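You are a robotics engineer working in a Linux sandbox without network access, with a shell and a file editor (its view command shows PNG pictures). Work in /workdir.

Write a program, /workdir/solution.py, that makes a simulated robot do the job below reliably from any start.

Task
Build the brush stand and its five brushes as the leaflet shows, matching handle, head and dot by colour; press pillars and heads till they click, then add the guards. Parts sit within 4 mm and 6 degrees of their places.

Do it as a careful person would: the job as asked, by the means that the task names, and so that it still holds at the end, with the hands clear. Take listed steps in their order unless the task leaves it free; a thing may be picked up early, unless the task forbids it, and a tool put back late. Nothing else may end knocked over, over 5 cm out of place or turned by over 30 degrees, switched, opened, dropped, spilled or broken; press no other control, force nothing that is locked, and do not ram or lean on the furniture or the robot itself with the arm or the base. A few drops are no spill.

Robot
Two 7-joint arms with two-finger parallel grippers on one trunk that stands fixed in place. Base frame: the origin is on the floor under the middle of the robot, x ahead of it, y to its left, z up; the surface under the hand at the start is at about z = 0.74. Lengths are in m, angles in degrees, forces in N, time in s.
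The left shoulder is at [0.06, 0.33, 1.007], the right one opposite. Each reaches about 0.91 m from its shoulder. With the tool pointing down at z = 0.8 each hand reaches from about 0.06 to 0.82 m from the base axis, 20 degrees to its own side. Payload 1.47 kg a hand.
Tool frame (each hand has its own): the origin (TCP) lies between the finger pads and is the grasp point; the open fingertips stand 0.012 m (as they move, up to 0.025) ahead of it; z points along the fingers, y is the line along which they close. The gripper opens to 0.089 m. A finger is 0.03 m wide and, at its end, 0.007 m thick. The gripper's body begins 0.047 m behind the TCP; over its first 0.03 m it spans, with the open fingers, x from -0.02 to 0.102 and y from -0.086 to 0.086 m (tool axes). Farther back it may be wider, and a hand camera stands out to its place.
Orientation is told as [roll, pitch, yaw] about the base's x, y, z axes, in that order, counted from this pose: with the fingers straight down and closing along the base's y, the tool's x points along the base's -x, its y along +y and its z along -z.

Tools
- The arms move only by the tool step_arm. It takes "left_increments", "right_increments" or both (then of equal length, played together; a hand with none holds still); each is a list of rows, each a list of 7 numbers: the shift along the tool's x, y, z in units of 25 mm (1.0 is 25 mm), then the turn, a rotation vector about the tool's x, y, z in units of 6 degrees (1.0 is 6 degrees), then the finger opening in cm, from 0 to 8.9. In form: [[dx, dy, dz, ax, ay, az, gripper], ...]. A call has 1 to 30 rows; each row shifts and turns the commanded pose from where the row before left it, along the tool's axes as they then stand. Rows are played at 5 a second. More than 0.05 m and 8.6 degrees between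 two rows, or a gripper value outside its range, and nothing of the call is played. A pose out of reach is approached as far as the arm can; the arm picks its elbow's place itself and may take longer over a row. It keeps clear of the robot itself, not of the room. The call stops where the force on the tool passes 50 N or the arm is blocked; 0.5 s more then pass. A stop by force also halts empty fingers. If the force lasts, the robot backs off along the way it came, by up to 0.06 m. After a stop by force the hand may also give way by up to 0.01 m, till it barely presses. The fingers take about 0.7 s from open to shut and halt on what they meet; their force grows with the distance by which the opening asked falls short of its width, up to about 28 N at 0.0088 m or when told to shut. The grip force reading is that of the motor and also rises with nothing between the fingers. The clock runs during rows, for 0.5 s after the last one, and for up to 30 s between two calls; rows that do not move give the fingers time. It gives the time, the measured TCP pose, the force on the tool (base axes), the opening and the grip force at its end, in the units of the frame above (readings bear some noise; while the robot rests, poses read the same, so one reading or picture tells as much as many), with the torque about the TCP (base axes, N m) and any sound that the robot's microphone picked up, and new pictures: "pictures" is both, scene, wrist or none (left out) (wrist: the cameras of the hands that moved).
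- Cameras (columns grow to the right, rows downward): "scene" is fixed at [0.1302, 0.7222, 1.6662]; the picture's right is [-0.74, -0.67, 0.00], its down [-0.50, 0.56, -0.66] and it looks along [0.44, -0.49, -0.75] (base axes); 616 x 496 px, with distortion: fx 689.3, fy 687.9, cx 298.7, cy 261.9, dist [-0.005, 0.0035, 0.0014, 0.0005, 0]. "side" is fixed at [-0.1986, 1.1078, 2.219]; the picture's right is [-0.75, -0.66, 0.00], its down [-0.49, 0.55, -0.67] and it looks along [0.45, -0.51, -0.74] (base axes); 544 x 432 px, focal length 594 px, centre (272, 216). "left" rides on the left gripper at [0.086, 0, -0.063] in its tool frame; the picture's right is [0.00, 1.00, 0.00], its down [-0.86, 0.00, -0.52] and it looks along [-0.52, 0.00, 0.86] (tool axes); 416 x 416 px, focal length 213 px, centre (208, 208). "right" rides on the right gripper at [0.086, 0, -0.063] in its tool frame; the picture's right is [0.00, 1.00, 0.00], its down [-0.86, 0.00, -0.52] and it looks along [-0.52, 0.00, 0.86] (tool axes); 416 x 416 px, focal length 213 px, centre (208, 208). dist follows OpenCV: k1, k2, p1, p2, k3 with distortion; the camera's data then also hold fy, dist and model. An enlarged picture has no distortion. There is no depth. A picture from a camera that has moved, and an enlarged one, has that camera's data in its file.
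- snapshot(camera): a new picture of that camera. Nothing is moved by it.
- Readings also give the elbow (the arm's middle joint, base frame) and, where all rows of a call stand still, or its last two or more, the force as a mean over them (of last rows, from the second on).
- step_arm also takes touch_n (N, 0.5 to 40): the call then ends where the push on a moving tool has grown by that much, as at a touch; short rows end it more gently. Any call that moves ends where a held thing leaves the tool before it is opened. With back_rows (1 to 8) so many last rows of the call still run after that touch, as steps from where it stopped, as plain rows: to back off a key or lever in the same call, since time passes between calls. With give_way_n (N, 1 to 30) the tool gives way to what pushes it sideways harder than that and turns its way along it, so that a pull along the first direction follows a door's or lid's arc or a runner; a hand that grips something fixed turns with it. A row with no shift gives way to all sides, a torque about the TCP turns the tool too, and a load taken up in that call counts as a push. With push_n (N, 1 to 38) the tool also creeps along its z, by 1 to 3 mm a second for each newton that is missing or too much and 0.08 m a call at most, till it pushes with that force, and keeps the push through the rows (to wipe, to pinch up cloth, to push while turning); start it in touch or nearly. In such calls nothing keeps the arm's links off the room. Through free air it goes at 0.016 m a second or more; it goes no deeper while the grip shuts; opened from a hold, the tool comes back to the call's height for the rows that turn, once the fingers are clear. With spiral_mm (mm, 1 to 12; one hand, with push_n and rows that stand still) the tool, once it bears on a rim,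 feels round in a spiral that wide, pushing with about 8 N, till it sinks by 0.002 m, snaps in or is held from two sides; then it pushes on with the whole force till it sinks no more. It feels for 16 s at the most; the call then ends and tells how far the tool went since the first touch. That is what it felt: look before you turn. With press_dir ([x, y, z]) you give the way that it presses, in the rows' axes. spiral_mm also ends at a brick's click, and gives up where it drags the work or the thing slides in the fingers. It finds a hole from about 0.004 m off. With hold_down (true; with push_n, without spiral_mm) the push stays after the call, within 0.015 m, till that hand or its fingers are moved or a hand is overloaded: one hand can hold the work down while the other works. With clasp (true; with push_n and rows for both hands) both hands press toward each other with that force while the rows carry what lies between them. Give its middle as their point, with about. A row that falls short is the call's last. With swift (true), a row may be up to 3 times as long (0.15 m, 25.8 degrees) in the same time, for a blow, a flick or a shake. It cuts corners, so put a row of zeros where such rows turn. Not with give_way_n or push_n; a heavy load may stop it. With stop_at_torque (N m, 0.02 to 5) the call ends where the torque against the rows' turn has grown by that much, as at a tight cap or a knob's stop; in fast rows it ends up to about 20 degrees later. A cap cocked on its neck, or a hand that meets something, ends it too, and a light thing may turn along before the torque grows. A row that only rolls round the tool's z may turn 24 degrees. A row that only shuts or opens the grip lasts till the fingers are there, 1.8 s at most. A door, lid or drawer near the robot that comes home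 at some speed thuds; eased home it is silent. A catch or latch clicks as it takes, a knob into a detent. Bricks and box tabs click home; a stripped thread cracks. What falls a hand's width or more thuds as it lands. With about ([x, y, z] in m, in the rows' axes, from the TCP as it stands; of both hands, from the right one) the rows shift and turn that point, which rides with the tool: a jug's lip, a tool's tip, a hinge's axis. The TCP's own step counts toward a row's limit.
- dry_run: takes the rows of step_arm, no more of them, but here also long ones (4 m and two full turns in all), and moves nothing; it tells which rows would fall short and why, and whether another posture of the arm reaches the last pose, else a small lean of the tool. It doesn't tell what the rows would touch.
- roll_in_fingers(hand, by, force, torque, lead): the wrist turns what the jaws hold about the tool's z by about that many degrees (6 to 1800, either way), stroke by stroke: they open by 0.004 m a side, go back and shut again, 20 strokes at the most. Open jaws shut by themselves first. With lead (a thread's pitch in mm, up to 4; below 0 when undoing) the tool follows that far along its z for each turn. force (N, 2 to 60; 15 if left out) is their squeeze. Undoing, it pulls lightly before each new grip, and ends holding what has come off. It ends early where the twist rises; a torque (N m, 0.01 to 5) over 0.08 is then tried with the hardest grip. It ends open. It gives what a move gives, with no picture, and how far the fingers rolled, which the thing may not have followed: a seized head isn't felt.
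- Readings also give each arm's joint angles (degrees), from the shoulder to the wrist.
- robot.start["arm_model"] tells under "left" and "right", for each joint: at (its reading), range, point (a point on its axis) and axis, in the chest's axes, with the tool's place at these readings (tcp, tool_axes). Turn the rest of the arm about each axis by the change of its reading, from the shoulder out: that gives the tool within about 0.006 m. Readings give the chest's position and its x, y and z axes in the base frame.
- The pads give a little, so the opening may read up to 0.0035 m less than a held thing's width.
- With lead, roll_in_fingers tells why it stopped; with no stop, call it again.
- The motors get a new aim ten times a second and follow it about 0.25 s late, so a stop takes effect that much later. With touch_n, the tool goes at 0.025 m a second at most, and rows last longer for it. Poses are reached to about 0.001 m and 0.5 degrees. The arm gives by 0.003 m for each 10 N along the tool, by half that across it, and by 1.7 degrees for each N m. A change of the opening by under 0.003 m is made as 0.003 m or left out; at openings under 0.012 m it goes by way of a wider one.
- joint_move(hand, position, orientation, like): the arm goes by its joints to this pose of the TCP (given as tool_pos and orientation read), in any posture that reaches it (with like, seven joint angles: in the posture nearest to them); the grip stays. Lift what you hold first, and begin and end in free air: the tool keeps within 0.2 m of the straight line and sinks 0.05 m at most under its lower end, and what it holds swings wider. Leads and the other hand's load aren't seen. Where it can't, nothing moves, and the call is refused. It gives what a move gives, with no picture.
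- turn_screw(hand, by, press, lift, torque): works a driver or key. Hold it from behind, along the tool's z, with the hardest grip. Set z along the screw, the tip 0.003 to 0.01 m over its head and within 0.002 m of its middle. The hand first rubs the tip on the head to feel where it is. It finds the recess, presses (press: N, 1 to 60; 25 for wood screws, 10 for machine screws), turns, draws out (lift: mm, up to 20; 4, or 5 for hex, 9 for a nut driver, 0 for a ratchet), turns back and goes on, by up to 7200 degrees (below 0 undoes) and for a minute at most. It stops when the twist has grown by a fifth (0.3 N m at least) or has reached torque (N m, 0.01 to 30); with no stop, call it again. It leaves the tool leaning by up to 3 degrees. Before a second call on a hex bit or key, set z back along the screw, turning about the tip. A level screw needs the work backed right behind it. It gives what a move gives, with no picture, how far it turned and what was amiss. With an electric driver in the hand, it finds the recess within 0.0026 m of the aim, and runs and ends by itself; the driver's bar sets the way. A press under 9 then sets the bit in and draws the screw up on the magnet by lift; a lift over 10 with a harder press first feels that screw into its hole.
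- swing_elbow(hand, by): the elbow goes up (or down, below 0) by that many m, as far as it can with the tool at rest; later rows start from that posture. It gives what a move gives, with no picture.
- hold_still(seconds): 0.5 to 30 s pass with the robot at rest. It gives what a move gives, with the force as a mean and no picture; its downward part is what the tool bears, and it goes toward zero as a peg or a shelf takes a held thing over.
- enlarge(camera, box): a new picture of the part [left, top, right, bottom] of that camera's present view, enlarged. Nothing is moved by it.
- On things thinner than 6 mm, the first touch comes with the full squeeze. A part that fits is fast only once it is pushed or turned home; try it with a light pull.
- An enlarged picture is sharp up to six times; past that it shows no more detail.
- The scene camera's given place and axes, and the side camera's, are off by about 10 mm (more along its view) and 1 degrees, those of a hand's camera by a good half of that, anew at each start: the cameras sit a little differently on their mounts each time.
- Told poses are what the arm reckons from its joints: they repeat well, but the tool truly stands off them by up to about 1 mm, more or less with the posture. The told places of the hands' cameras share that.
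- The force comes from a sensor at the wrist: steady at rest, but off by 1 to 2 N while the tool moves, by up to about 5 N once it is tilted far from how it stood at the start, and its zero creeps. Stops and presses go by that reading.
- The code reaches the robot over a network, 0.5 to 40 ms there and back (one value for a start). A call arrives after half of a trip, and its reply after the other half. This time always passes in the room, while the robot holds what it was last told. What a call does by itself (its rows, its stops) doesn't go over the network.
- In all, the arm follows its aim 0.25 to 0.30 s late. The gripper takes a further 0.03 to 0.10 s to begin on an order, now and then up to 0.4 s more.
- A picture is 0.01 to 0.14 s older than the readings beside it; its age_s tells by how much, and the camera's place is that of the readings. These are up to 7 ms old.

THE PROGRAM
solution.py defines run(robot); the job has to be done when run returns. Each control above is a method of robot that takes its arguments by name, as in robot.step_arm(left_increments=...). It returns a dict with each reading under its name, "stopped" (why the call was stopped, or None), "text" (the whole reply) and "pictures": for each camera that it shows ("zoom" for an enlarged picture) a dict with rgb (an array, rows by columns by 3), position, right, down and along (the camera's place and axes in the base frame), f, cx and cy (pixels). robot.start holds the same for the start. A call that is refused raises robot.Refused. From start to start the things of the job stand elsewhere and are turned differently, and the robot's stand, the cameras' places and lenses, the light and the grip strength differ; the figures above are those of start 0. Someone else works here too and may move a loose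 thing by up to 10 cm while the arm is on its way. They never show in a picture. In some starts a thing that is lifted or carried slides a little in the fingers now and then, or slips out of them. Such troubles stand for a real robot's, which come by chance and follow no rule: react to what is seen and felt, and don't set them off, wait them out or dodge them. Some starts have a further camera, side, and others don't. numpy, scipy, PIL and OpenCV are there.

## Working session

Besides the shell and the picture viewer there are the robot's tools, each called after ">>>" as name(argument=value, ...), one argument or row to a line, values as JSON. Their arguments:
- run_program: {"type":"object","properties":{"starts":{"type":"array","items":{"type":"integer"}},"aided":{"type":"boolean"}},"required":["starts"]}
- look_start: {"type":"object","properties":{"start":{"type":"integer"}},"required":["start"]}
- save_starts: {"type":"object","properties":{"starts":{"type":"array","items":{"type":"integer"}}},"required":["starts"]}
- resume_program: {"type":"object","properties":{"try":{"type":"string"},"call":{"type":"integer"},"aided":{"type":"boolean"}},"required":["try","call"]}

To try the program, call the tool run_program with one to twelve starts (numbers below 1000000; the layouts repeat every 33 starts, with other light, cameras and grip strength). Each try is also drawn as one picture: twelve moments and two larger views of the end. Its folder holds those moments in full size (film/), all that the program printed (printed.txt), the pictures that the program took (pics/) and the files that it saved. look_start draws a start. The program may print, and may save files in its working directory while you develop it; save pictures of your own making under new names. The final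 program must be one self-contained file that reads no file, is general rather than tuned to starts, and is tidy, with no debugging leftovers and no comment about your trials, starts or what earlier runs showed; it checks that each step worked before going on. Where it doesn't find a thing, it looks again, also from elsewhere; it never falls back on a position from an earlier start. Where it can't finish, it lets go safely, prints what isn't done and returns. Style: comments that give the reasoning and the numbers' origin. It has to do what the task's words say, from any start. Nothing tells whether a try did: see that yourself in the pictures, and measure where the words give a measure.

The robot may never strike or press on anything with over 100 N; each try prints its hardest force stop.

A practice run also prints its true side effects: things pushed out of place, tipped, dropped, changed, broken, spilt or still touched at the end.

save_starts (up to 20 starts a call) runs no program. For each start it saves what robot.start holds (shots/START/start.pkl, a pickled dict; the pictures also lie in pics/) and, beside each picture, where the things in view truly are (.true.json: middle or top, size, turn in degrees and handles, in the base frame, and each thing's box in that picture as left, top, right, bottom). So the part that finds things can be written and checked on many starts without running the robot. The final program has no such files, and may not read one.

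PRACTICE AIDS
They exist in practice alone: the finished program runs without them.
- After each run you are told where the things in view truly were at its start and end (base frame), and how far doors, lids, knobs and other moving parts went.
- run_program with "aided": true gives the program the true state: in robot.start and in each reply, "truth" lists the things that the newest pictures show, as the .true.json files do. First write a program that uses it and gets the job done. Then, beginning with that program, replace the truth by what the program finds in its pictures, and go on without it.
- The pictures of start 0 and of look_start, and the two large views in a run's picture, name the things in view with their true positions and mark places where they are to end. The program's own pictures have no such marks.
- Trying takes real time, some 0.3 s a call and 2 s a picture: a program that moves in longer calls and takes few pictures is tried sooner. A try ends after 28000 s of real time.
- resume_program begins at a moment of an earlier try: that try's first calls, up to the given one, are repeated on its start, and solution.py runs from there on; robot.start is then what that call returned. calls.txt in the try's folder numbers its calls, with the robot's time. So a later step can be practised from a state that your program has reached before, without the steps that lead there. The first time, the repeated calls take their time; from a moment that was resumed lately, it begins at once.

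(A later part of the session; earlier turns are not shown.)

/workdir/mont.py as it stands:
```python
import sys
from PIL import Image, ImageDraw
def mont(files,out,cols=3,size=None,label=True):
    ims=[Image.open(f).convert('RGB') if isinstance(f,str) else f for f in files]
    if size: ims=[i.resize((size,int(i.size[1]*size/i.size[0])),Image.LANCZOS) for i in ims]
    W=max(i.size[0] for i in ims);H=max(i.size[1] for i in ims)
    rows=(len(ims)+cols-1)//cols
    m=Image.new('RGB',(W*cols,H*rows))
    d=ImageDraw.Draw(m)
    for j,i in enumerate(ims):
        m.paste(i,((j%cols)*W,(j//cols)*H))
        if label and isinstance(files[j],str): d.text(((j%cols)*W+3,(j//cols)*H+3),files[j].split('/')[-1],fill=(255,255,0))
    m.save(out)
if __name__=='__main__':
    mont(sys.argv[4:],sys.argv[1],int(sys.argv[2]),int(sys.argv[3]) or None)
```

View /workdir/tmp/a.png

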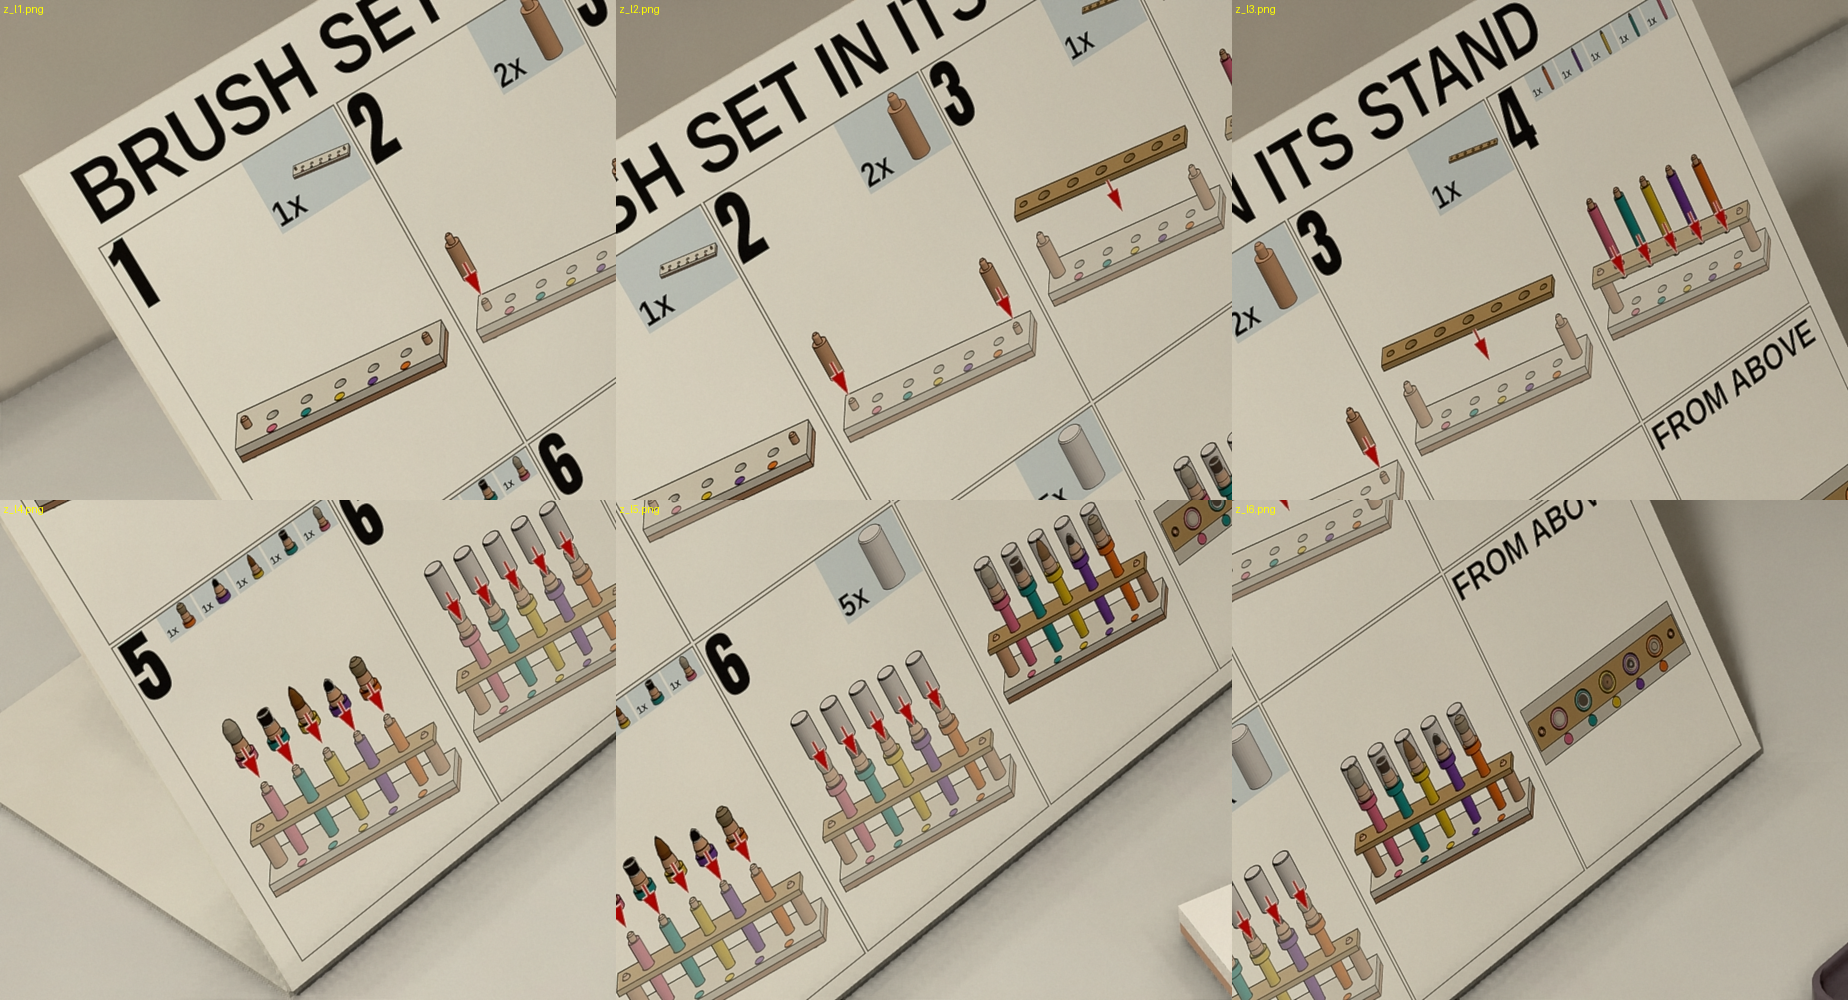

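View /workdir/tmp/b.png

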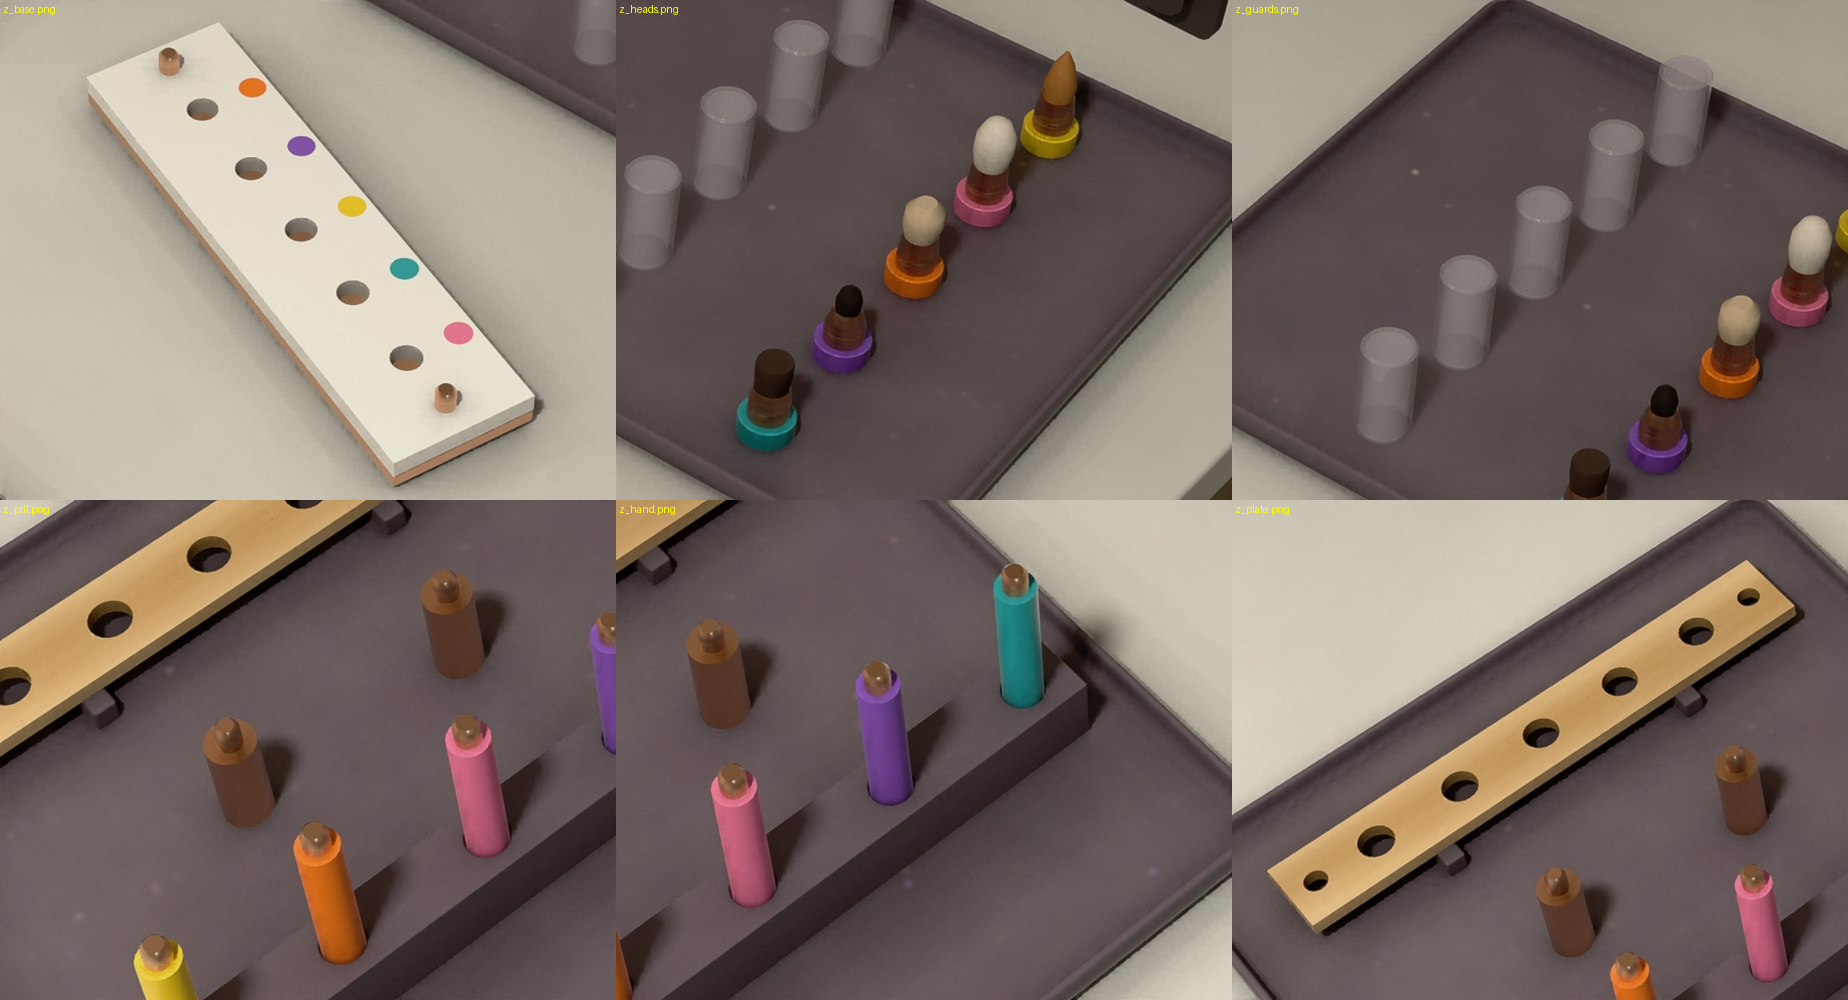

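View /workdir/runs/004_start0/film.png

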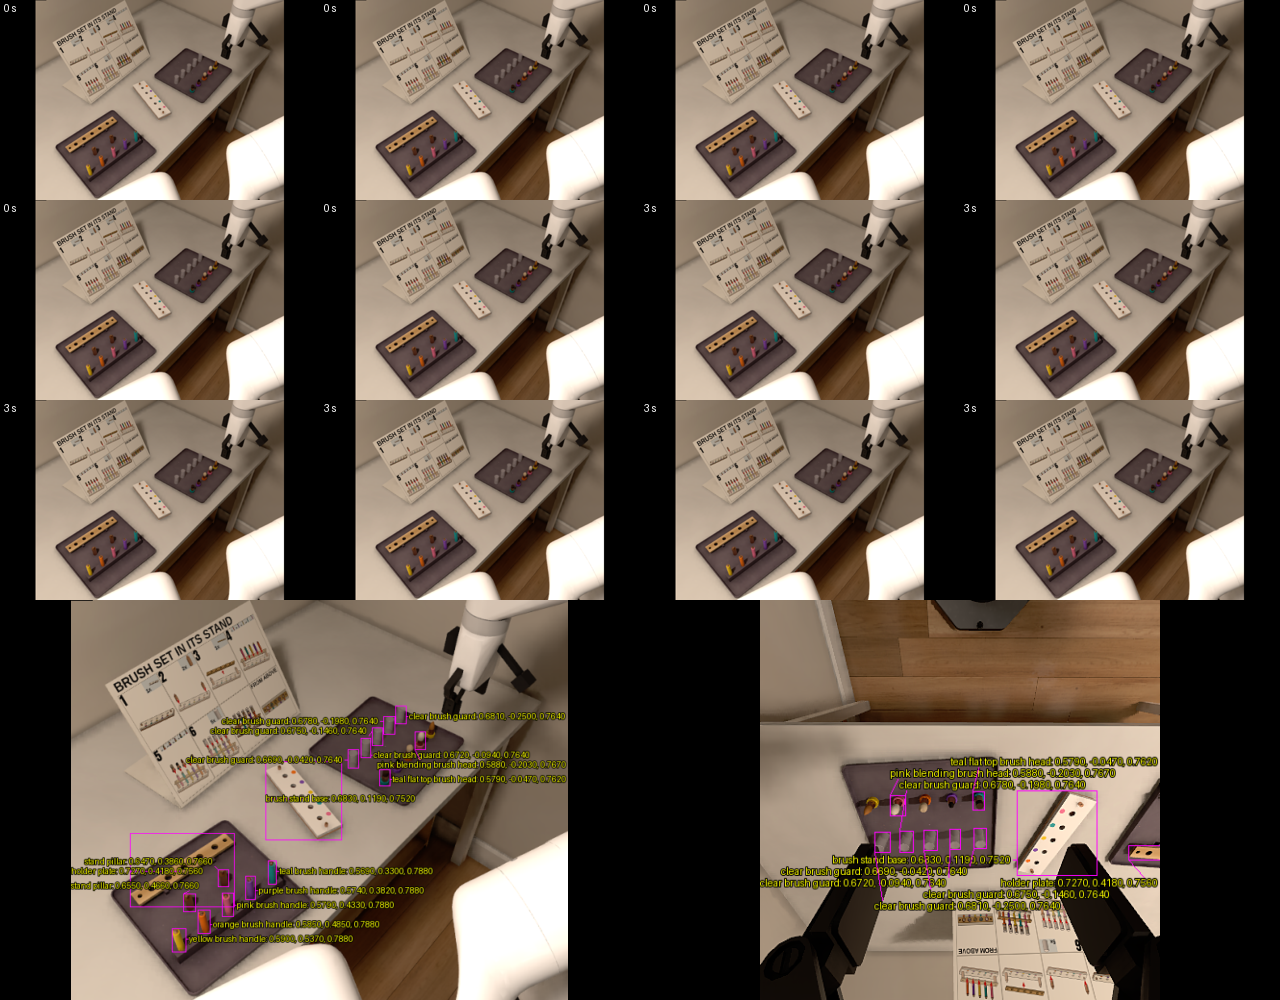

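```bash
cd /workdir; cat > lay.py <<'EOF'
import json,glob,pickle,numpy as np
names={}
for s in range(32):
    T={}
    for f in glob.glob(f'shots/{s}/pics/*.true.json'):
        for t in json.load(open(f))['things']:
            T[(t['name'],tuple(t['centre']))]=t
            names.setdefault(t['name'],set()).add((tuple(t['size']),round(t['foot_top_z'][1]-t['foot_top_z'][0],3)))
    d=pickle.load(open(f'shots/{s}/start.pkl','rb'))
    def g(n):
        return [t for k,t in T.items() if n in k[0]]
    b=g('base')[0]; p=g('plate'); h=g('handle'); gu=g('guard')
    hc=np.mean([t['centre'] for t in h],0); gc=np.mean([t['centre'] for t in gu],0)
    print(s,'B',b['centre'][:2],b['yaw'],b['foot_top_z'][0],'| P',p[0]['centre'][:2],p[0]['yaw'],'| H',len(h),hc.round(3)[:2],'| G',len(gu),gc.round(3)[:2],gu[0]['yaw'],'| L',np.round(d['left_tool_pos'],2),'R',np.round(d['right_tool_pos'],2),len(d['pictures']), np.round(d['chest position'],2))
for k,v in names.items(): print(k,v)
EOF
python3 lay.py
```

```text
0 B [0.683, 0.119] -17.0 0.74 | P [0.727, 0.418] -96.0 | H 5 [0.579 0.433] | G 5 [ 0.675 -0.146] -87.0 | L [0.26 0.68 0.99] R [ 0.46 -0.08  1.03] 4 [0.   0.   1.01]
1 B [0.695, 0.099] 21.0 0.74 | P [0.723, 0.406] -91.0 | H 5 [0.575 0.409] | G 5 [ 0.68  -0.191] -92.0 | L [0.45 0.3  0.99] R [ 0.46 -0.05  1.01] 4 [-0.    0.    1.01]
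2 B [0.537, 0.024] -107.0 0.74 | P [0.761, 0.33] -95.0 | H 5 [0.614 0.342] | G 5 [ 0.659 -0.294] -85.0 | L [0.44 0.31 1.05] R [ 0.38 -0.07  1.06] 4 [-0.    0.    1.01]
3 B [0.649, 0.159] -20.0 0.74 | P [0.762, 0.441] -93.0 | H 5 [0.614 0.448] | G 5 [ 0.723 -0.156] -103.0 | L [0.25 0.68 1.09] R [ 0.43 -0.49  1.02] 4 [0.   0.   1.01]
4 B [0.718, -0.021] -39.0 0.74 | P [0.83, 0.286] -92.0 | H 5 [0.682 0.292] | G 5 [ 0.771 -0.34 ] -84.0 | L [0.34 0.62 1.06] R [ 0.37 -0.58  1.02] 4 [ 0.   -0.    1.01]
5 B [0.698, 0.028] 142.0 0.74 | P [0.767, 0.291] -92.0 | H 5 [0.619 0.295] | G 5 [ 0.641 -0.244] -90.0 | L [0.44 0.26 1.02] R [ 0.45 -0.12  1.01] 4 [-0.   -0.    1.01]
6 B [0.675, -0.105] 164.0 0.74 | P [0.811, 0.232] -82.0 | H 5 [0.664 0.211] | G 5 [ 0.731 -0.384] -85.0 | L [0.42 0.2  1.05] R [ 0.34 -0.62  1.08] 4 [ 0.   -0.    1.01]
7 B [0.602, 0.056] 158.0 0.74 | P [0.733, 0.318] -101.0 | H 5 [0.588 0.347] | G 5 [ 0.672 -0.26 ] -97.0 | L [0.41 0.22 1.06] R [ 0.45 -0.13  1.05] 4 [-0.   -0.    1.01]
8 B [0.655, 0.014] -163.0 0.74 | P [0.75, 0.288] -84.0 | H 5 [0.603 0.272] | G 5 [ 0.672 -0.332] -96.0 | L [0.39 0.25 1.07] R [ 0.45 -0.12  1.  ] 4 [-0.    0.    1.01]
9 B [0.544, 0.14] 134.0 0.74 | P [0.687, 0.426] -95.0 | H 5 [0.539 0.439] | G 5 [ 0.634 -0.138] -93.0 | L [0.41 0.34 1.04] R [0.46 0.   0.98] 4 [ 0.   -0.    1.01]
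10 B [0.655, -0.06] -21.0 0.74 | P [0.8, 0.318] -79.0 | H 5 [0.655 0.29 ] | G 5 [ 0.719 -0.286] -89.0 | L [0.34 0.62 1.01] R [ 0.37 -0.58  1.02] 4 [-0.   -0.    1.01]
11 B [0.739, -0.004] 147.0 0.74 | P [0.782, 0.264] -102.0 | H 5 [0.638 0.295] | G 5 [ 0.704 -0.277] -93.0 | L [0.4  0.23 1.08] R [ 0.45 -0.12  1.  ] 4 [0.   0.   1.01]
12 B [0.72, 0.084] 29.0 0.74 | P [0.809, 0.412] -81.0 | H 5 [0.663 0.388] | G 5 [ 0.731 -0.215] -98.0 | L [0.29 0.66 1.07] R [ 0.41 -0.53  1.07] 4 [-0.   -0.    1.01]
13 B [0.668, 0.044] 138.0 0.74 | P [0.732, 0.313] -102.0 | H 5 [0.587 0.343] | G 5 [ 0.689 -0.241] -89.0 | L [0.44 0.32 1.  ] R [ 0.46 -0.07  1.  ] 4 [0.   0.   1.01]
14 B [0.649, 0.136] -8.0 0.74 | P [0.678, 0.477] -74.0 | H 5 [0.535 0.436] | G 5 [ 0.629 -0.188] -80.0 | L [0.36 0.3  1.09] R [ 0.46 -0.06  1.03] 4 [-0.    0.    1.01]
15 B [0.762, 0.061] 162.0 0.74 | P [0.845, 0.338] -100.0 | H 5 [0.699 0.363] | G 5 [ 0.757 -0.211] -80.0 | L [0.3  0.65 1.06] R [ 0.4  -0.55  1.11] 4 [-0.   -0.    1.01]
16 B [0.61, 0.034] -82.0 0.74 | P [0.716, 0.318] -89.0 | H 5 [0.568 0.316] | G 5 [ 0.647 -0.291] -89.0 | L [0.57 0.34 1.02] R [ 0.43 -0.16  1.03] 4 [0.   0.   1.01]
17 B [0.643, -0.039] -139.0 0.74 | P [0.775, 0.249] -104.0 | H 5 [0.632 0.286] | G 5 [ 0.731 -0.322] -98.0 | L [0.34 0.62 1.02] R [ 0.37 -0.58  1.04] 4 [ 0.   -0.    1.01]
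18 B [0.672, 0.035] -51.0 0.74 | P [0.768, 0.322] -89.0 | H 5 [0.62 0.32] | G 5 [ 0.729 -0.236] -87.0 | L [0.39 0.25 1.09] R [ 0.39 -0.56  1.09] 4 [ 0.   -0.    1.01]
19 B [0.759, -0.065] -10.0 0.74 | P [0.817, 0.166] -97.0 | H 5 [0.67  0.183] | G 5 [ 0.74  -0.381] -91.0 | L [0.43 0.18 1.02] R [ 0.34 -0.62  1.08] 4 [-0.    0.    1.01]
20 B [0.607, 0.091] 81.0 0.74 | P [0.818, 0.398] -88.0 | H 5 [0.67  0.392] | G 5 [ 0.752 -0.221] -89.0 | L [0.28 0.66 1.06] R [ 0.46 -0.03  0.98] 4 [-0.   -0.    1.01]
21 B [0.611, 0.026] 134.0 0.74 | P [0.66, 0.321] -97.0 | H 5 [0.513 0.338] | G 5 [ 0.615 -0.276] -86.0 | L [0.45 0.31 1.02] R [ 0.52 -0.08  0.99] 4 [ 0.   -0.    1.01]
22 B [0.682, 0.12] 149.0 0.74 | P [0.756, 0.405] -98.0 | H 5 [0.61  0.426] | G 5 [ 0.665 -0.154] -92.0 | L [0.26 0.68 1.09] R [ 0.46 -0.07  1.04] 4 [ 0.   -0.    1.01]
23 B [0.662, 0.012] 161.0 0.74 | P [0.823, 0.25] -90.0 | H 5 [0.675 0.251] | G 5 [ 0.716 -0.317] -85.0 | L [0.46 0.27 1.01] R [ 0.37 -0.59  1.08] 4 [0.   0.   1.01]
24 B [0.654, 0.133] 177.0 0.74 | P [0.698, 0.399] -77.0 | H 5 [0.554 0.365] | G 5 [ 0.63  -0.208] -83.0 | L [0.27 0.67 0.99] R [ 0.46 -0.08  1.03] 4 [ 0.   -0.    1.01]
25 B [0.68, 0.097] 174.0 0.74 | P [0.772, 0.43] -76.0 | H 5 [0.629 0.393] | G 5 [ 0.714 -0.175] -98.0 | L [0.28 0.67 1.07] R [ 0.46 -0.04  0.99] 4 [-0.    0.    1.01]
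26 B [0.622, -0.076] 119.0 0.74 | P [0.787, 0.226] -93.0 | H 5 [0.639 0.233] | G 5 [ 0.7   -0.348] -89.0 | L [0.42 0.19 1.09] R [ 0.5  -0.23  0.99] 4 [-0.    0.    1.01]
27 B [0.753, 0.004] -30.0 0.74 | P [0.819, 0.247] -97.0 | H 5 [0.672 0.265] | G 5 [ 0.758 -0.33 ] -96.0 | L [0.34 0.62 1.03] R [ 0.37 -0.58  1.05] 4 [0.   0.   1.01]
28 B [0.649, -0.062] -57.0 0.74 | P [0.801, 0.265] -84.0 | H 5 [0.654 0.251] | G 5 [ 0.722 -0.346] -92.0 | L [0.43 0.17 1.06] R [ 0.55 -0.29  1.  ] 4 [ 0.   -0.    1.01]
29 B [0.699, 0.072] -147.0 0.74 | P [0.843, 0.376] -88.0 | H 5 [0.695 0.37 ] | G 5 [ 0.763 -0.242] -83.0 | L [0.3  0.65 1.05] R [ 0.4  -0.54  1.08] 4 [0.   0.   1.01]
30 B [0.527, -0.075] -74.0 0.74 | P [0.756, 0.208] -98.0 | H 5 [0.609 0.229] | G 5 [ 0.649 -0.363] -89.0 | L [0.44 0.68 1.03] R [ 0.41 -0.22  1.09] 4 [-0.    0.    1.01]
31 B [0.709, 0.104] 143.0 0.74 | P [0.816, 0.412] -86.0 | H 5 [0.668 0.401] | G 5 [ 0.762 -0.17 ] -90.0 | L [0.44 0.39 1.02] R [ 0.41 -0.53  1.03] 4 [0.   0.   1.01]
brush stand base {((0.226, 0.06, 0.025), 0.025)}
holder plate {((0.222, 0.032, 0.006), 0.006)}
pink brush handle {((0.013, 0.013, 0.088), 0.088)}
clear brush guard {((0.022, 0.022, 0.041), 0.041)}
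teal brush handle {((0.013, 0.013, 0.088), 0.088)}
yellow brush handle {((0.013, 0.013, 0.088), 0.088)}
purple brush handle {((0.013, 0.013, 0.088), 0.088)}
orange brush handle {((0.013, 0.013, 0.088), 0.088)}
stand pillar {((0.016, 0.016, 0.045), 0.045)}
pink blending brush head {((0.022, 0.022, 0.046), 0.046)}
teal flat top brush head {((0.022, 0.022, 0.036), 0.036)}
```

```bash
cd /workdir; python3 -c "
import pickle,numpy as np
for s in range(32):
    d=pickle.load(open(f'shots/{s}/start.pkl','rb'))
    p=d['pictures']
    print(s,np.round(d['left_joint angles']).astype(int),np.round(d['right_joint angles']).astype(int),np.round(d['left_orientation']),np.round(d['right_orientation']),p['scene']['position'].round(2),round(p['scene']['f']),p['left']['f'],p['right']['f'], 'dist' in p['left'])
"; python3 mont.py tmp/a.png 5 370 $(for i in $(seq 12 31); do echo shots/$i/pics/000_scene.png; done)
```

```text
0 [-57 -14  -3 128  -1  66 121] [  27   -2    5  108    0   73 -148] [0. 0. 0.] [ 0. -0.  0.] [0.13 0.72 1.67] 689 213.3 213.3 False
1 [  68  -30  -55  128  -25   72 -154] [  30    3    5  106    0   72 -144] [ 0.  0. -0.] [0. 0. 0.] [0.43 0.84 1.41] 577 213.3 213.3 False
2 [  52  -27  -39  123  -17   79 -161] [  39  -13   -1  116    0   77 -142] [0. 0. 0.] [0. 0. 0.] [ 0.42 -0.51  1.64] 466 213.3 213.3 False
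3 [-60 -15  -2 112   0  83 119] [-56 -17  28 123   8  72 148] [ 0. -0.  0.] [0. 0. 0.] [0.23 0.84 1.71] 689 213.3 213.3 False
4 [-55 -15   8 118   2  77 132] [-43 -15   3 124   1  72 140] [ 0. -0.  0.] [0. 0. 0.] [0.18 1.18 1.7 ] 689 213.3 213.3 False
5 [  74  -33  -51  126  -26   78 -146] [  36   -7   -7  117   -1   70 -151] [-0.  0.  0.] [ 0.  0. -0.] [0.54 0.78 1.34] 595 213.3 213.3 False
6 [  38  -20  -16  123   -5   77 -155] [-54 -15   8 114   2  81 133] [0. 0. 0.] [0. 0. 0.] [0.89 0.69 1.45] 468 213.3 213.3 False
7 [  37  -23  -16  122   -6   80 -156] [  47   -9  -18  113   -3   75 -150] [0. 0. 0.] [0. 0. 0.] [0.49 0.63 1.56] 556 213.3 213.3 False
8 [  35  -28  -16  125   -8   83 -158] [  42   -7  -13  119   -2   68 -150] [0. 0. 0.] [ 0. -0.  0.] [0.69 0.59 1.58] 555 213.3 213.3 False
9 [-60 -38  44 128  26  82 153] [  29   10   11  102   -2   68 -139] [-0. -0.  0.] [0. 0. 0.] [0.85 0.84 1.37] 554 213.3 213.3 False
10 [-43 -15  -3 126  -1  69 134] [-39 -15   0 123   0  72 141] [0. 0. 0.] [ 0. -0.  0.] [-0.08  0.64  2.04] 689 213.3 213.3 False
11 [  36  -25  -16  122   -6   82 -157] [  37   -6   -8  118   -1   68 -150] [0. 0. 0.] [0. 0. 0.] [ 0.46 -0.47  1.61] 488 213.3 213.3 False
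12 [-12 -20 -36 115 -12  81 135] [-50 -16  17 116   5  79 145] [0. 0. 0.] [0. 0. 0.] [0.18 0.63 1.8 ] 689 213.3 213.3 False
13 [  53  -27  -43  130  -19   72 -161] [  28    0    6  112    0   68 -147] [0. 0. 0.] [0. 0. 0.] [ 0.52 -0.55  1.56] 488 213.3 213.3 False
14 [  52  -43  -30  127  -19   92 -151] [  30    1    5  105    0   74 -146] [-0. -0.  0.] [0. 0. 0.] [-0.17  1.4   1.76] 689 213.3 213.3 False
15 [-30 -16 -19 117  -5  79 132] [-52 -15  16 108   4  87 143] [0. 0. 0.] [0. 0. 0.] [0.15 0.53 1.84] 689 213.3 213.3 False
16 [ 112  -50  -81   96  -50   93 -147] [  83  -22  -50  120  -18   75 -140] [ 0. -0.  0.] [0. 0. 0.] [0.1  1.1  2.05] 689 213.3 213.3 False
17 [-55 -15   8 124   2  71 132] [-43 -15   4 120   1  75 140] [0. 0. 0.] [-0.  0.  0.] [0.2  0.57 1.79] 689 213.3 213.3 False
18 [  60  -33  -33  121  -17   88 -148] [-48 -15  12 112   3  83 142] [0. 0. 0.] [0. 0. 0.] [0.65 0.93 1.88] 689 213.3 213.3 False
19 [  39  -16  -15  124   -4   72 -154] [-54 -15   8 114   2  81 133] [-0.  0.  0.] [0. 0. 0.] [0.68 0.55 1.66] 672 213.3 213.3 False
20 [-28 -17 -24 117  -7  79 130] [  20    5   17  108   -2   67 -142] [0. 0. 0.] [0. 0. 0.] [0.32 1.1  1.94] 689 213.3 213.3 False
21 [  68  -30  -53  124  -25   76 -155] [   6    9   24  103   -4   69 -149] [0. 0. 0.] [0. 0. 0.] [0.75 0.7  1.48] 549 213.3 213.3 False
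22 [-60 -15   0 113   0  82 120] [  29   -1    4  106    0   75 -147] [0. 0. 0.] [-0.  0.  0.] [0.32 0.89 1.64] 689 213.3 213.3 False
23 [  83  -34  -61  122  -30   78 -146] [-50 -15   9 115   2  80 138] [ 0. -0.  0.] [ 0.  0. -0.] [0.22 0.76 1.87] 689 213.3 213.3 False
24 [-74 -14  15 128   4  66 119] [  26   -3    5  109    0   74 -148] [0. 0. 0.] [0. 0. 0.] [0.27 0.86 1.61] 689 213.3 213.3 False
25 [-15 -19 -36 115 -11  81 133] [  21    4   14  109   -1   68 -144] [0. 0. 0.] [0. 0. 0.] [0.35 0.91 1.63] 689 213.3 213.3 False
26 [  38  -18  -14  115   -4   82 -155] [  76  -10  -60  118  -10   67 -159] [0. 0. 0.] [0. 0. 0.] [0.57 0.59 1.51] 571 213.3 213.3 False
27 [-55 -15   8 123   2  72 132] [-43 -15   4 119   1  76 140] [0. 0. 0.] [0. 0. 0.] [ 0.21 -0.62  1.74] 671 213.3 213.3 False
28 [  39  -15  -14  117   -4   78 -153] [ -72   25   88  107  -26   74 -155] [0. 0. 0.] [-0. -0. -0.] [0.24 1.09 2.04] 689 213.3 213.3 False
29 [-34 -16 -17 119  -5  76 131] [-52 -16  16 114   4  82 144] [0. 0. 0.] [0. 0. 0.] [-0.02  0.65  2.11] 689 213.3 213.3 False
30 [-29   8 -14  98   2  75 137] [  80  -35  -45  117  -24   90 -139] [0. 0. 0.] [-0.  0.  0.] [0.24 0.76 1.66] 689 213.3 213.3 False
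31 [-48 -22  33 127  12  73 159] [-69 -19  35 121  11  75 141] [ 0.  0. -0.] [0. 0. 0.] [0.93 0.73 1.64] 434 213.3 213.3 False
```

View /workdir/tmp/a.png

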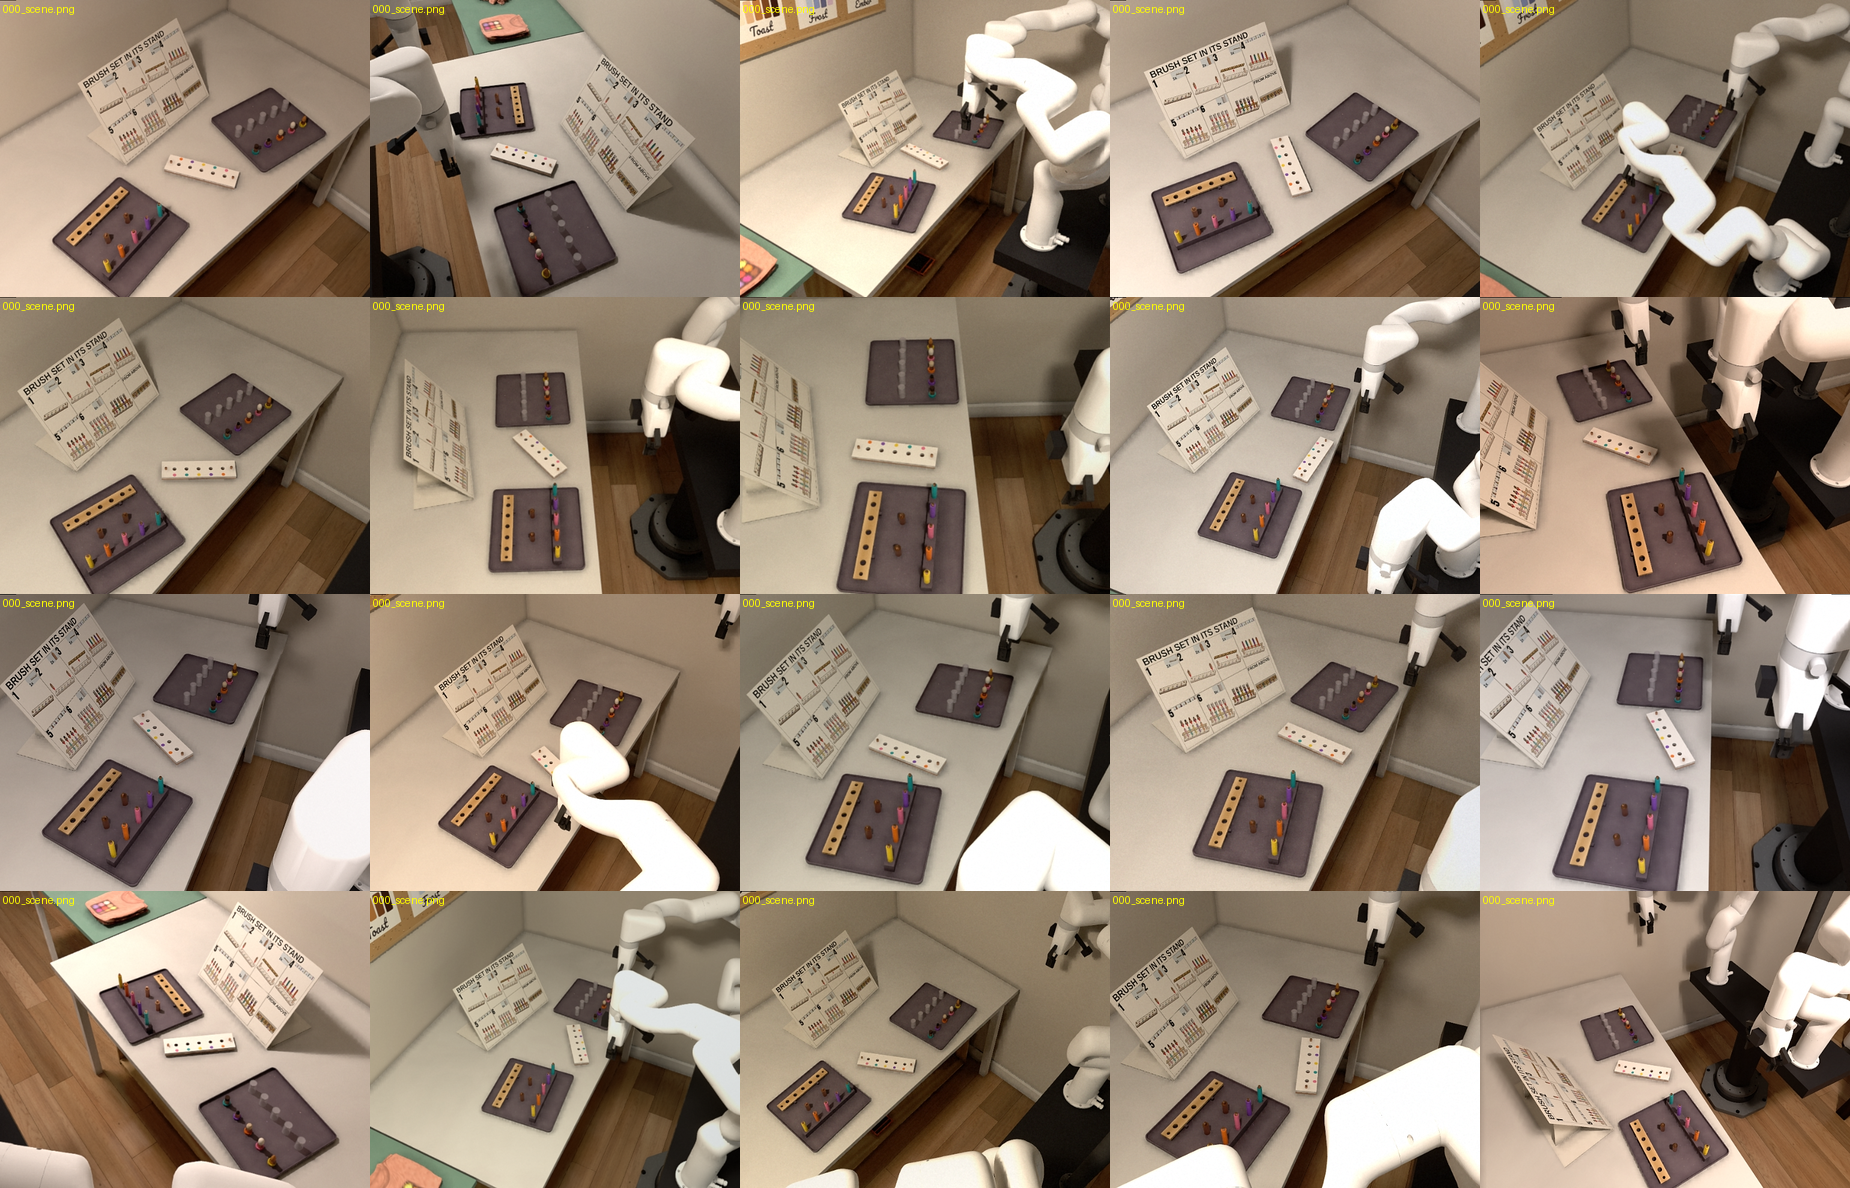

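```bash
cd /workdir; cat > dev.py <<'EOF'
import numpy as np, time, os, pickle
from scipy.spatial.transform import Rotation as Rot
R0=np.diag([-1.,1.,-1.])
def rpy2R(o): return Rot.from_euler('xyz',o,degrees=True).as_matrix()@R0
def R2rpy(R): return Rot.from_matrix(R@R0.T).as_euler('xyz',degrees=True)
def toolR(az,tilt=0):
    """camera side (tool x) points to azimuth az; fingers lean toward az by tilt"""
    a=np.radians(az);t=np.radians(tilt)
    u=np.array([np.cos(a),np.sin(a),0]);k=np.array([0,0,1.])
    x=np.cos(t)*u+np.sin(t)*k; z=np.sin(t)*u-np.cos(t)*k
    return np.c_[x,np.cross(z,x),z]
class Bot:
    def __init__(s,robot):
        s.r=robot; s.last=robot.start; s.g={h:robot.start[h+'_grip_width']*100 for h in('left','right')}; s.n=0
    def pose(s,h): return np.array(s.last[h+'_tool_pos']),rpy2R(s.last[h+'_orientation'])
    def rows(s,h,way,step=0.04,turn=8.0):
        p,R=s.pose(h); rows=[]
        for q,Q,g in way:
            q=np.array(q,float); Q=R if Q is None else Q
            if g is not None: s.g[h]=g
            rv=Rot.from_matrix(R.T@Q).as_rotvec()
            n=max(1,int(np.ceil(max(np.linalg.norm(q-p)/step,np.degrees(np.linalg.norm(rv))/turn))))
            d=(q-p)/n; dR=Rot.from_rotvec(rv/n).as_matrix()
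            for i in range(n):
                rows.append([*(R.T@d/0.025),*(np.degrees(rv)/n/6),min(8.9,s.g[h])]); R=R@dR
            p=q
        return [[float(v) for v in r] for r in rows]
    def go(s,h,way,step=0.04,turn=8.0,**kw):
        rows=s.rows(h,way,step,turn)
        for i in range(0,len(rows),30):
            s.call('step_arm',h,**{h+'_increments':rows[i:i+30]},**kw)
            if s.last['stopped']: break
        return s.last
    def call(s,name,h,**kw):
        t=time.time()
        r=getattr(s.r,name)(**kw); s.last=r
        extra=[l for l in r['text'].split('\n') if not l.startswith(('left_','right_','chest','time_s'))]
        print(name,h,'t',r['time_s'],'pos',r[h+'_tool_pos'],r[h+'_orientation'],'F',r[h+'_wrist_force'],'w',r[h+'_grip_width'],r[h+'_gripper_force'],'q',np.round(r[h+'_joint angles']).astype(int),r['stopped'],extra,'real %.1f'%(time.time()-t))
        return r
    def jm(s,h,p,R,like=None):
        kw={} if like is None else {'like':list(map(float,like))}
        return s.call('joint_move',h,hand=h,position=[float(v) for v in p],orientation=[float(v) for v in R2rpy(R)],**kw)
    def grip(s,h,g,**kw):
        s.g[h]=g
        return s.call('step_arm',h,**{h+'_increments':[[0,0,0,0,0,0,g]]},**kw)
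    def save(s,p,name,h=None):
        from PIL import Image
        Image.fromarray(p['rgb']).save(name+'.png')
        d={k:v for k,v in p.items()}
        d['last']={k:v for k,v in s.last.items() if k not in('pictures','text')}
        pickle.dump(d,open(name+'.pkl','wb'))
    def snap(s,c,name):
        r=s.r.snapshot(camera=c); s.save(r['pictures'][c],name); return r['pictures'][c]
    def zoom(s,c,box,name):
        r=s.r.enlarge(camera=c,box=[float(v) for v in box]); s.save(r['pictures']['zoom'],name); return r['pictures']['zoom']
def proj(p,X):
    d=np.array(X)-p['position']; z=d@p['along']
    return np.stack([p['f']*(d@p['right'])/z+p['cx'],p['f']*(d@p['down'])/z+p['cy']],-1)
EOF
cat > solution.py <<'EOF'
import sys,os
sys.path.insert(0,'/workdir')
print(os.getcwd(), os.listdir('.'))
from dev import *
def run(robot):
    b=Bot(robot)
    b.jm('left',[0.5,0.35,1.0],toolR(0),like=[0,0,0,100,0,75,0])
    b.jm('right',[0.5,-0.25,1.0],toolR(0),like=[0,0,0,100,0,75,0])
    b.snap('left','l0');b.snap('right','r0');b.snap('scene','s0')
    b.go('left',[([0.65,0.42,0.95],toolR(0),None)])
    b.go('right',[([0.65,-0.15,0.92],toolR(0),None)])
    b.snap('left','l1');b.snap('right','r1');b.snap('scene','s1')
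    for x in (0.76,0.78,0.79,0.80):
        print(x,robot.dry_run(left_increments=b.rows('left',[([x,0.33,0.78],toolR(0),None)]))['text'])
    for t in (10,13,15,17,20):
        print(t,robot.dry_run(left_increments=b.rows('left',[([0.845,0.33,0.77],toolR(0,t),None)]))['text'])
    b.grip('left',3.0); b.snap('left','l2')
    b.grip('left',0); b.snap('left','l3')
    b.zoom('left',[140,220,280,360],'l4')
    b.grip('left',2.0)
    p=robot.start['pictures']['scene']
    u=proj(p,b.pose('left')[0]+[0,0,0.05])
    b.zoom('scene',[u[0]-100,u[1]-80,u[0]+100,u[1]+80],'s2')
    u=proj(p,b.pose('right')[0]+[0,0,0.05])
    b.zoom('scene',[u[0]-100,max(0,u[1]-80),u[0]+100,u[1]+80],'s3')
EOF
```

```text
(no output)
```

>>> run_program(
  starts=[0],
)

```text
start 0: the program ran to its end; ended at 16 s after 27 calls; force stops 0; side effects: none; picture: runs/005_start0/film.png
truly, at the start (base frame, m): brush stand base middle [0.683, 0.119, 0.752], turned -17.0 degrees; holder plate middle [0.727, 0.418, 0.756], turned -96.0 degrees; pink brush handle middle [0.579, 0.433, 0.788], turned -96.0 degrees; clear brush guard middle [0.669, -0.042, 0.764], turned -87.0 degrees; teal brush handle middle [0.569, 0.33, 0.788], turned -96.0 degrees; clear brush guard middle [0.672, -0.094, 0.764], turned -87.0 degrees; yellow brush handle middle [0.59, 0.537, 0.788], turned -96.0 degrees; clear brush guard middle [0.675, -0.146, 0.764], turned -87.0 degrees; purple brush handle middle [0.574, 0.382, 0.788], turned -96.0 degrees; clear brush guard middle [0.678, -0.198, 0.764], turned -87.0 degrees; orange brush handle middle [0.585, 0.485, 0.788], turned -96.0 degrees; clear brush guard middle [0.681, -0.25, 0.764], turned -87.0 degrees; stand pillar middle [0.655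, 0.466, 0.766], turned -96.0 degrees; stand pillar middle [0.647, 0.386, 0.766], turned -96.0 degrees; pink blending brush head middle [0.588, -0.203, 0.767], turned -87.0 degrees; teal flat top brush head middle [0.579, -0.047, 0.762], turned -87.0 degrees
truly, at the end (base frame, m): brush stand base middle [0.683, 0.119, 0.752], turned -17.0 degrees; holder plate middle [0.727, 0.418, 0.756], turned -96.0 degrees; pink brush handle middle [0.579, 0.433, 0.788], turned -96.0 degrees; clear brush guard middle [0.669, -0.042, 0.764], turned -87.0 degrees; teal brush handle middle [0.569, 0.33, 0.788], turned -96.0 degrees; clear brush guard middle [0.672, -0.094, 0.764], turned -87.0 degrees; yellow brush handle middle [0.59, 0.537, 0.788], turned -96.0 degrees; clear brush guard middle [0.675, -0.146, 0.764], turned -87.0 degrees; purple brush handle middle [0.574, 0.382, 0.788], turned -96.0 degrees; clear brush guard middle [0.678, -0.198, 0.764], turned -87.0 degrees; orange brush handle middle [0.585, 0.485, 0.788], turned -96.0 degrees; clear brush guard middle [0.681, -0.25, 0.764], turned -87.0 degrees; stand pillar middle [0.655, 0.466, 0.766], turned -96.0 degrees; stand pillar middle [0.647, 0.386, 0.766], turned -96.0 degrees; pink blending brush head middle [0.588, -0.203, 0.767], turned -87.0 degrees; teal flat top brush head middle [0.579, -0.047, 0.762], turned -87.0 degrees
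/workdir/runs/005_start0 ['.link', 'solution.py', 'printed.txt', 'pics']
joint_move left t 3.2 pos [0.5003, 0.3497, 1.0] [0.0, -0.2, -179.8] F [-0.2, -0.5, 0.3] w 0.0887 0.0 q [ -5  -6   2 118   0  68  -3] None [] real 1.8
joint_move right t 7.0 pos [0.4999, -0.2506, 0.9999] [-0.1, 0.1, -179.8] F [0.0, -0.1, 0.1] w 0.0887 0.1 q [ 11  -6  -1 118   0  68  10] None [] real 2.5
step_arm left t 9.2 pos [0.6493, 0.4201, 0.9494] [0.0, -0.2, -179.9] F [-0.3, -0.5, -0.2] w 0.0887 0.0 q [-8 26 -1 86  0 69 -9] None ["left joints allow a turn about the tool's z of: [180.0, -210.0]"] real 1.2
step_arm right t 11.4 pos [0.6502, -0.1507, 0.921] [0.1, -0.1, 179.7] F [-0.1, -0.1, 0.0] w 0.0887 0.1 q [12 31  6 82 -3 67 19] None ["right joints allow a turn about the tool's z of: [170.0, -210.0]"] real 1.4
0.76 every row is in reach
0.78 every row is in reach
0.79 left hand would fall short: row 6 (row 6: the arm is stretched; short by 0.007 m and 0.0 degrees; no clear posture reaches the last pose from here; it does with the tool turned by [0.0, -15.0, 0.0] degrees about the base axes)
0.8 left hand would fall short: row 7 (row 7: the arm is stretched; short by 0.024 m and 0.0 degrees; no clear posture reaches the last pose from here; it does with the tool turned by [0.0, -15.0, 0.0] degrees about the base axes)
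10 left hand would fall short: row 7 (row 7: the arm is stretched; short by 0.031 m and 1.0 degrees; no clear posture reaches the last pose from here; it does with the tool turned by [0.0, -30.0, 0.0] degrees about the base axes)
13 left hand would fall short: row 7 (row 7: the arm is stretched; short by 0.01 m and 0.0 degrees; no clear posture reaches the last pose from here; it does with the tool turned by [21.0, -21.0, 5.0] degrees about the base axes)
15 every row is in reach
17 every row is in reach
20 every row is in reach
step_arm left t 13.2 pos [0.6499, 0.4192, 0.9497] [0.0, 0.0, -179.9] F [0.1, 0.0, 0.0] w 0.0301 0.0 q [-8 26 -1 86  0 69 -9] None ["left joints allow a turn about the tool's z of: [180.0, -210.0]"] real 0.8
step_arm left t 14.4 pos [0.6499, 0.4192, 0.9497] [0.0, 0.0, -179.9] F [0.4, -0.2, -0.2] w 0.0 22.3 q [-8 26 -1 86  0 69 -9] None ["left joints allow a turn about the tool's z of: [180.0, -210.0]"] real 1.0
step_arm left t 15.9 pos [0.6499, 0.4192, 0.9497] [0.0, 0.0, -179.9] F [0.1, 0.0, 0.0] w 0.02 0.0 q [-8 26 -1 86  0 69 -9] None ["left joints allow a turn about the tool's z of: [180.0, -210.0]"] real 0.9
```

```bash
cd /workdir/runs/005_start0; python3 ../../mont.py ../../tmp/a.png 4 460 l0.png r0.png l1.png r1.png l2.png l3.png l4.png s1.png s2.png s3.png
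```

```text
(no output)
```

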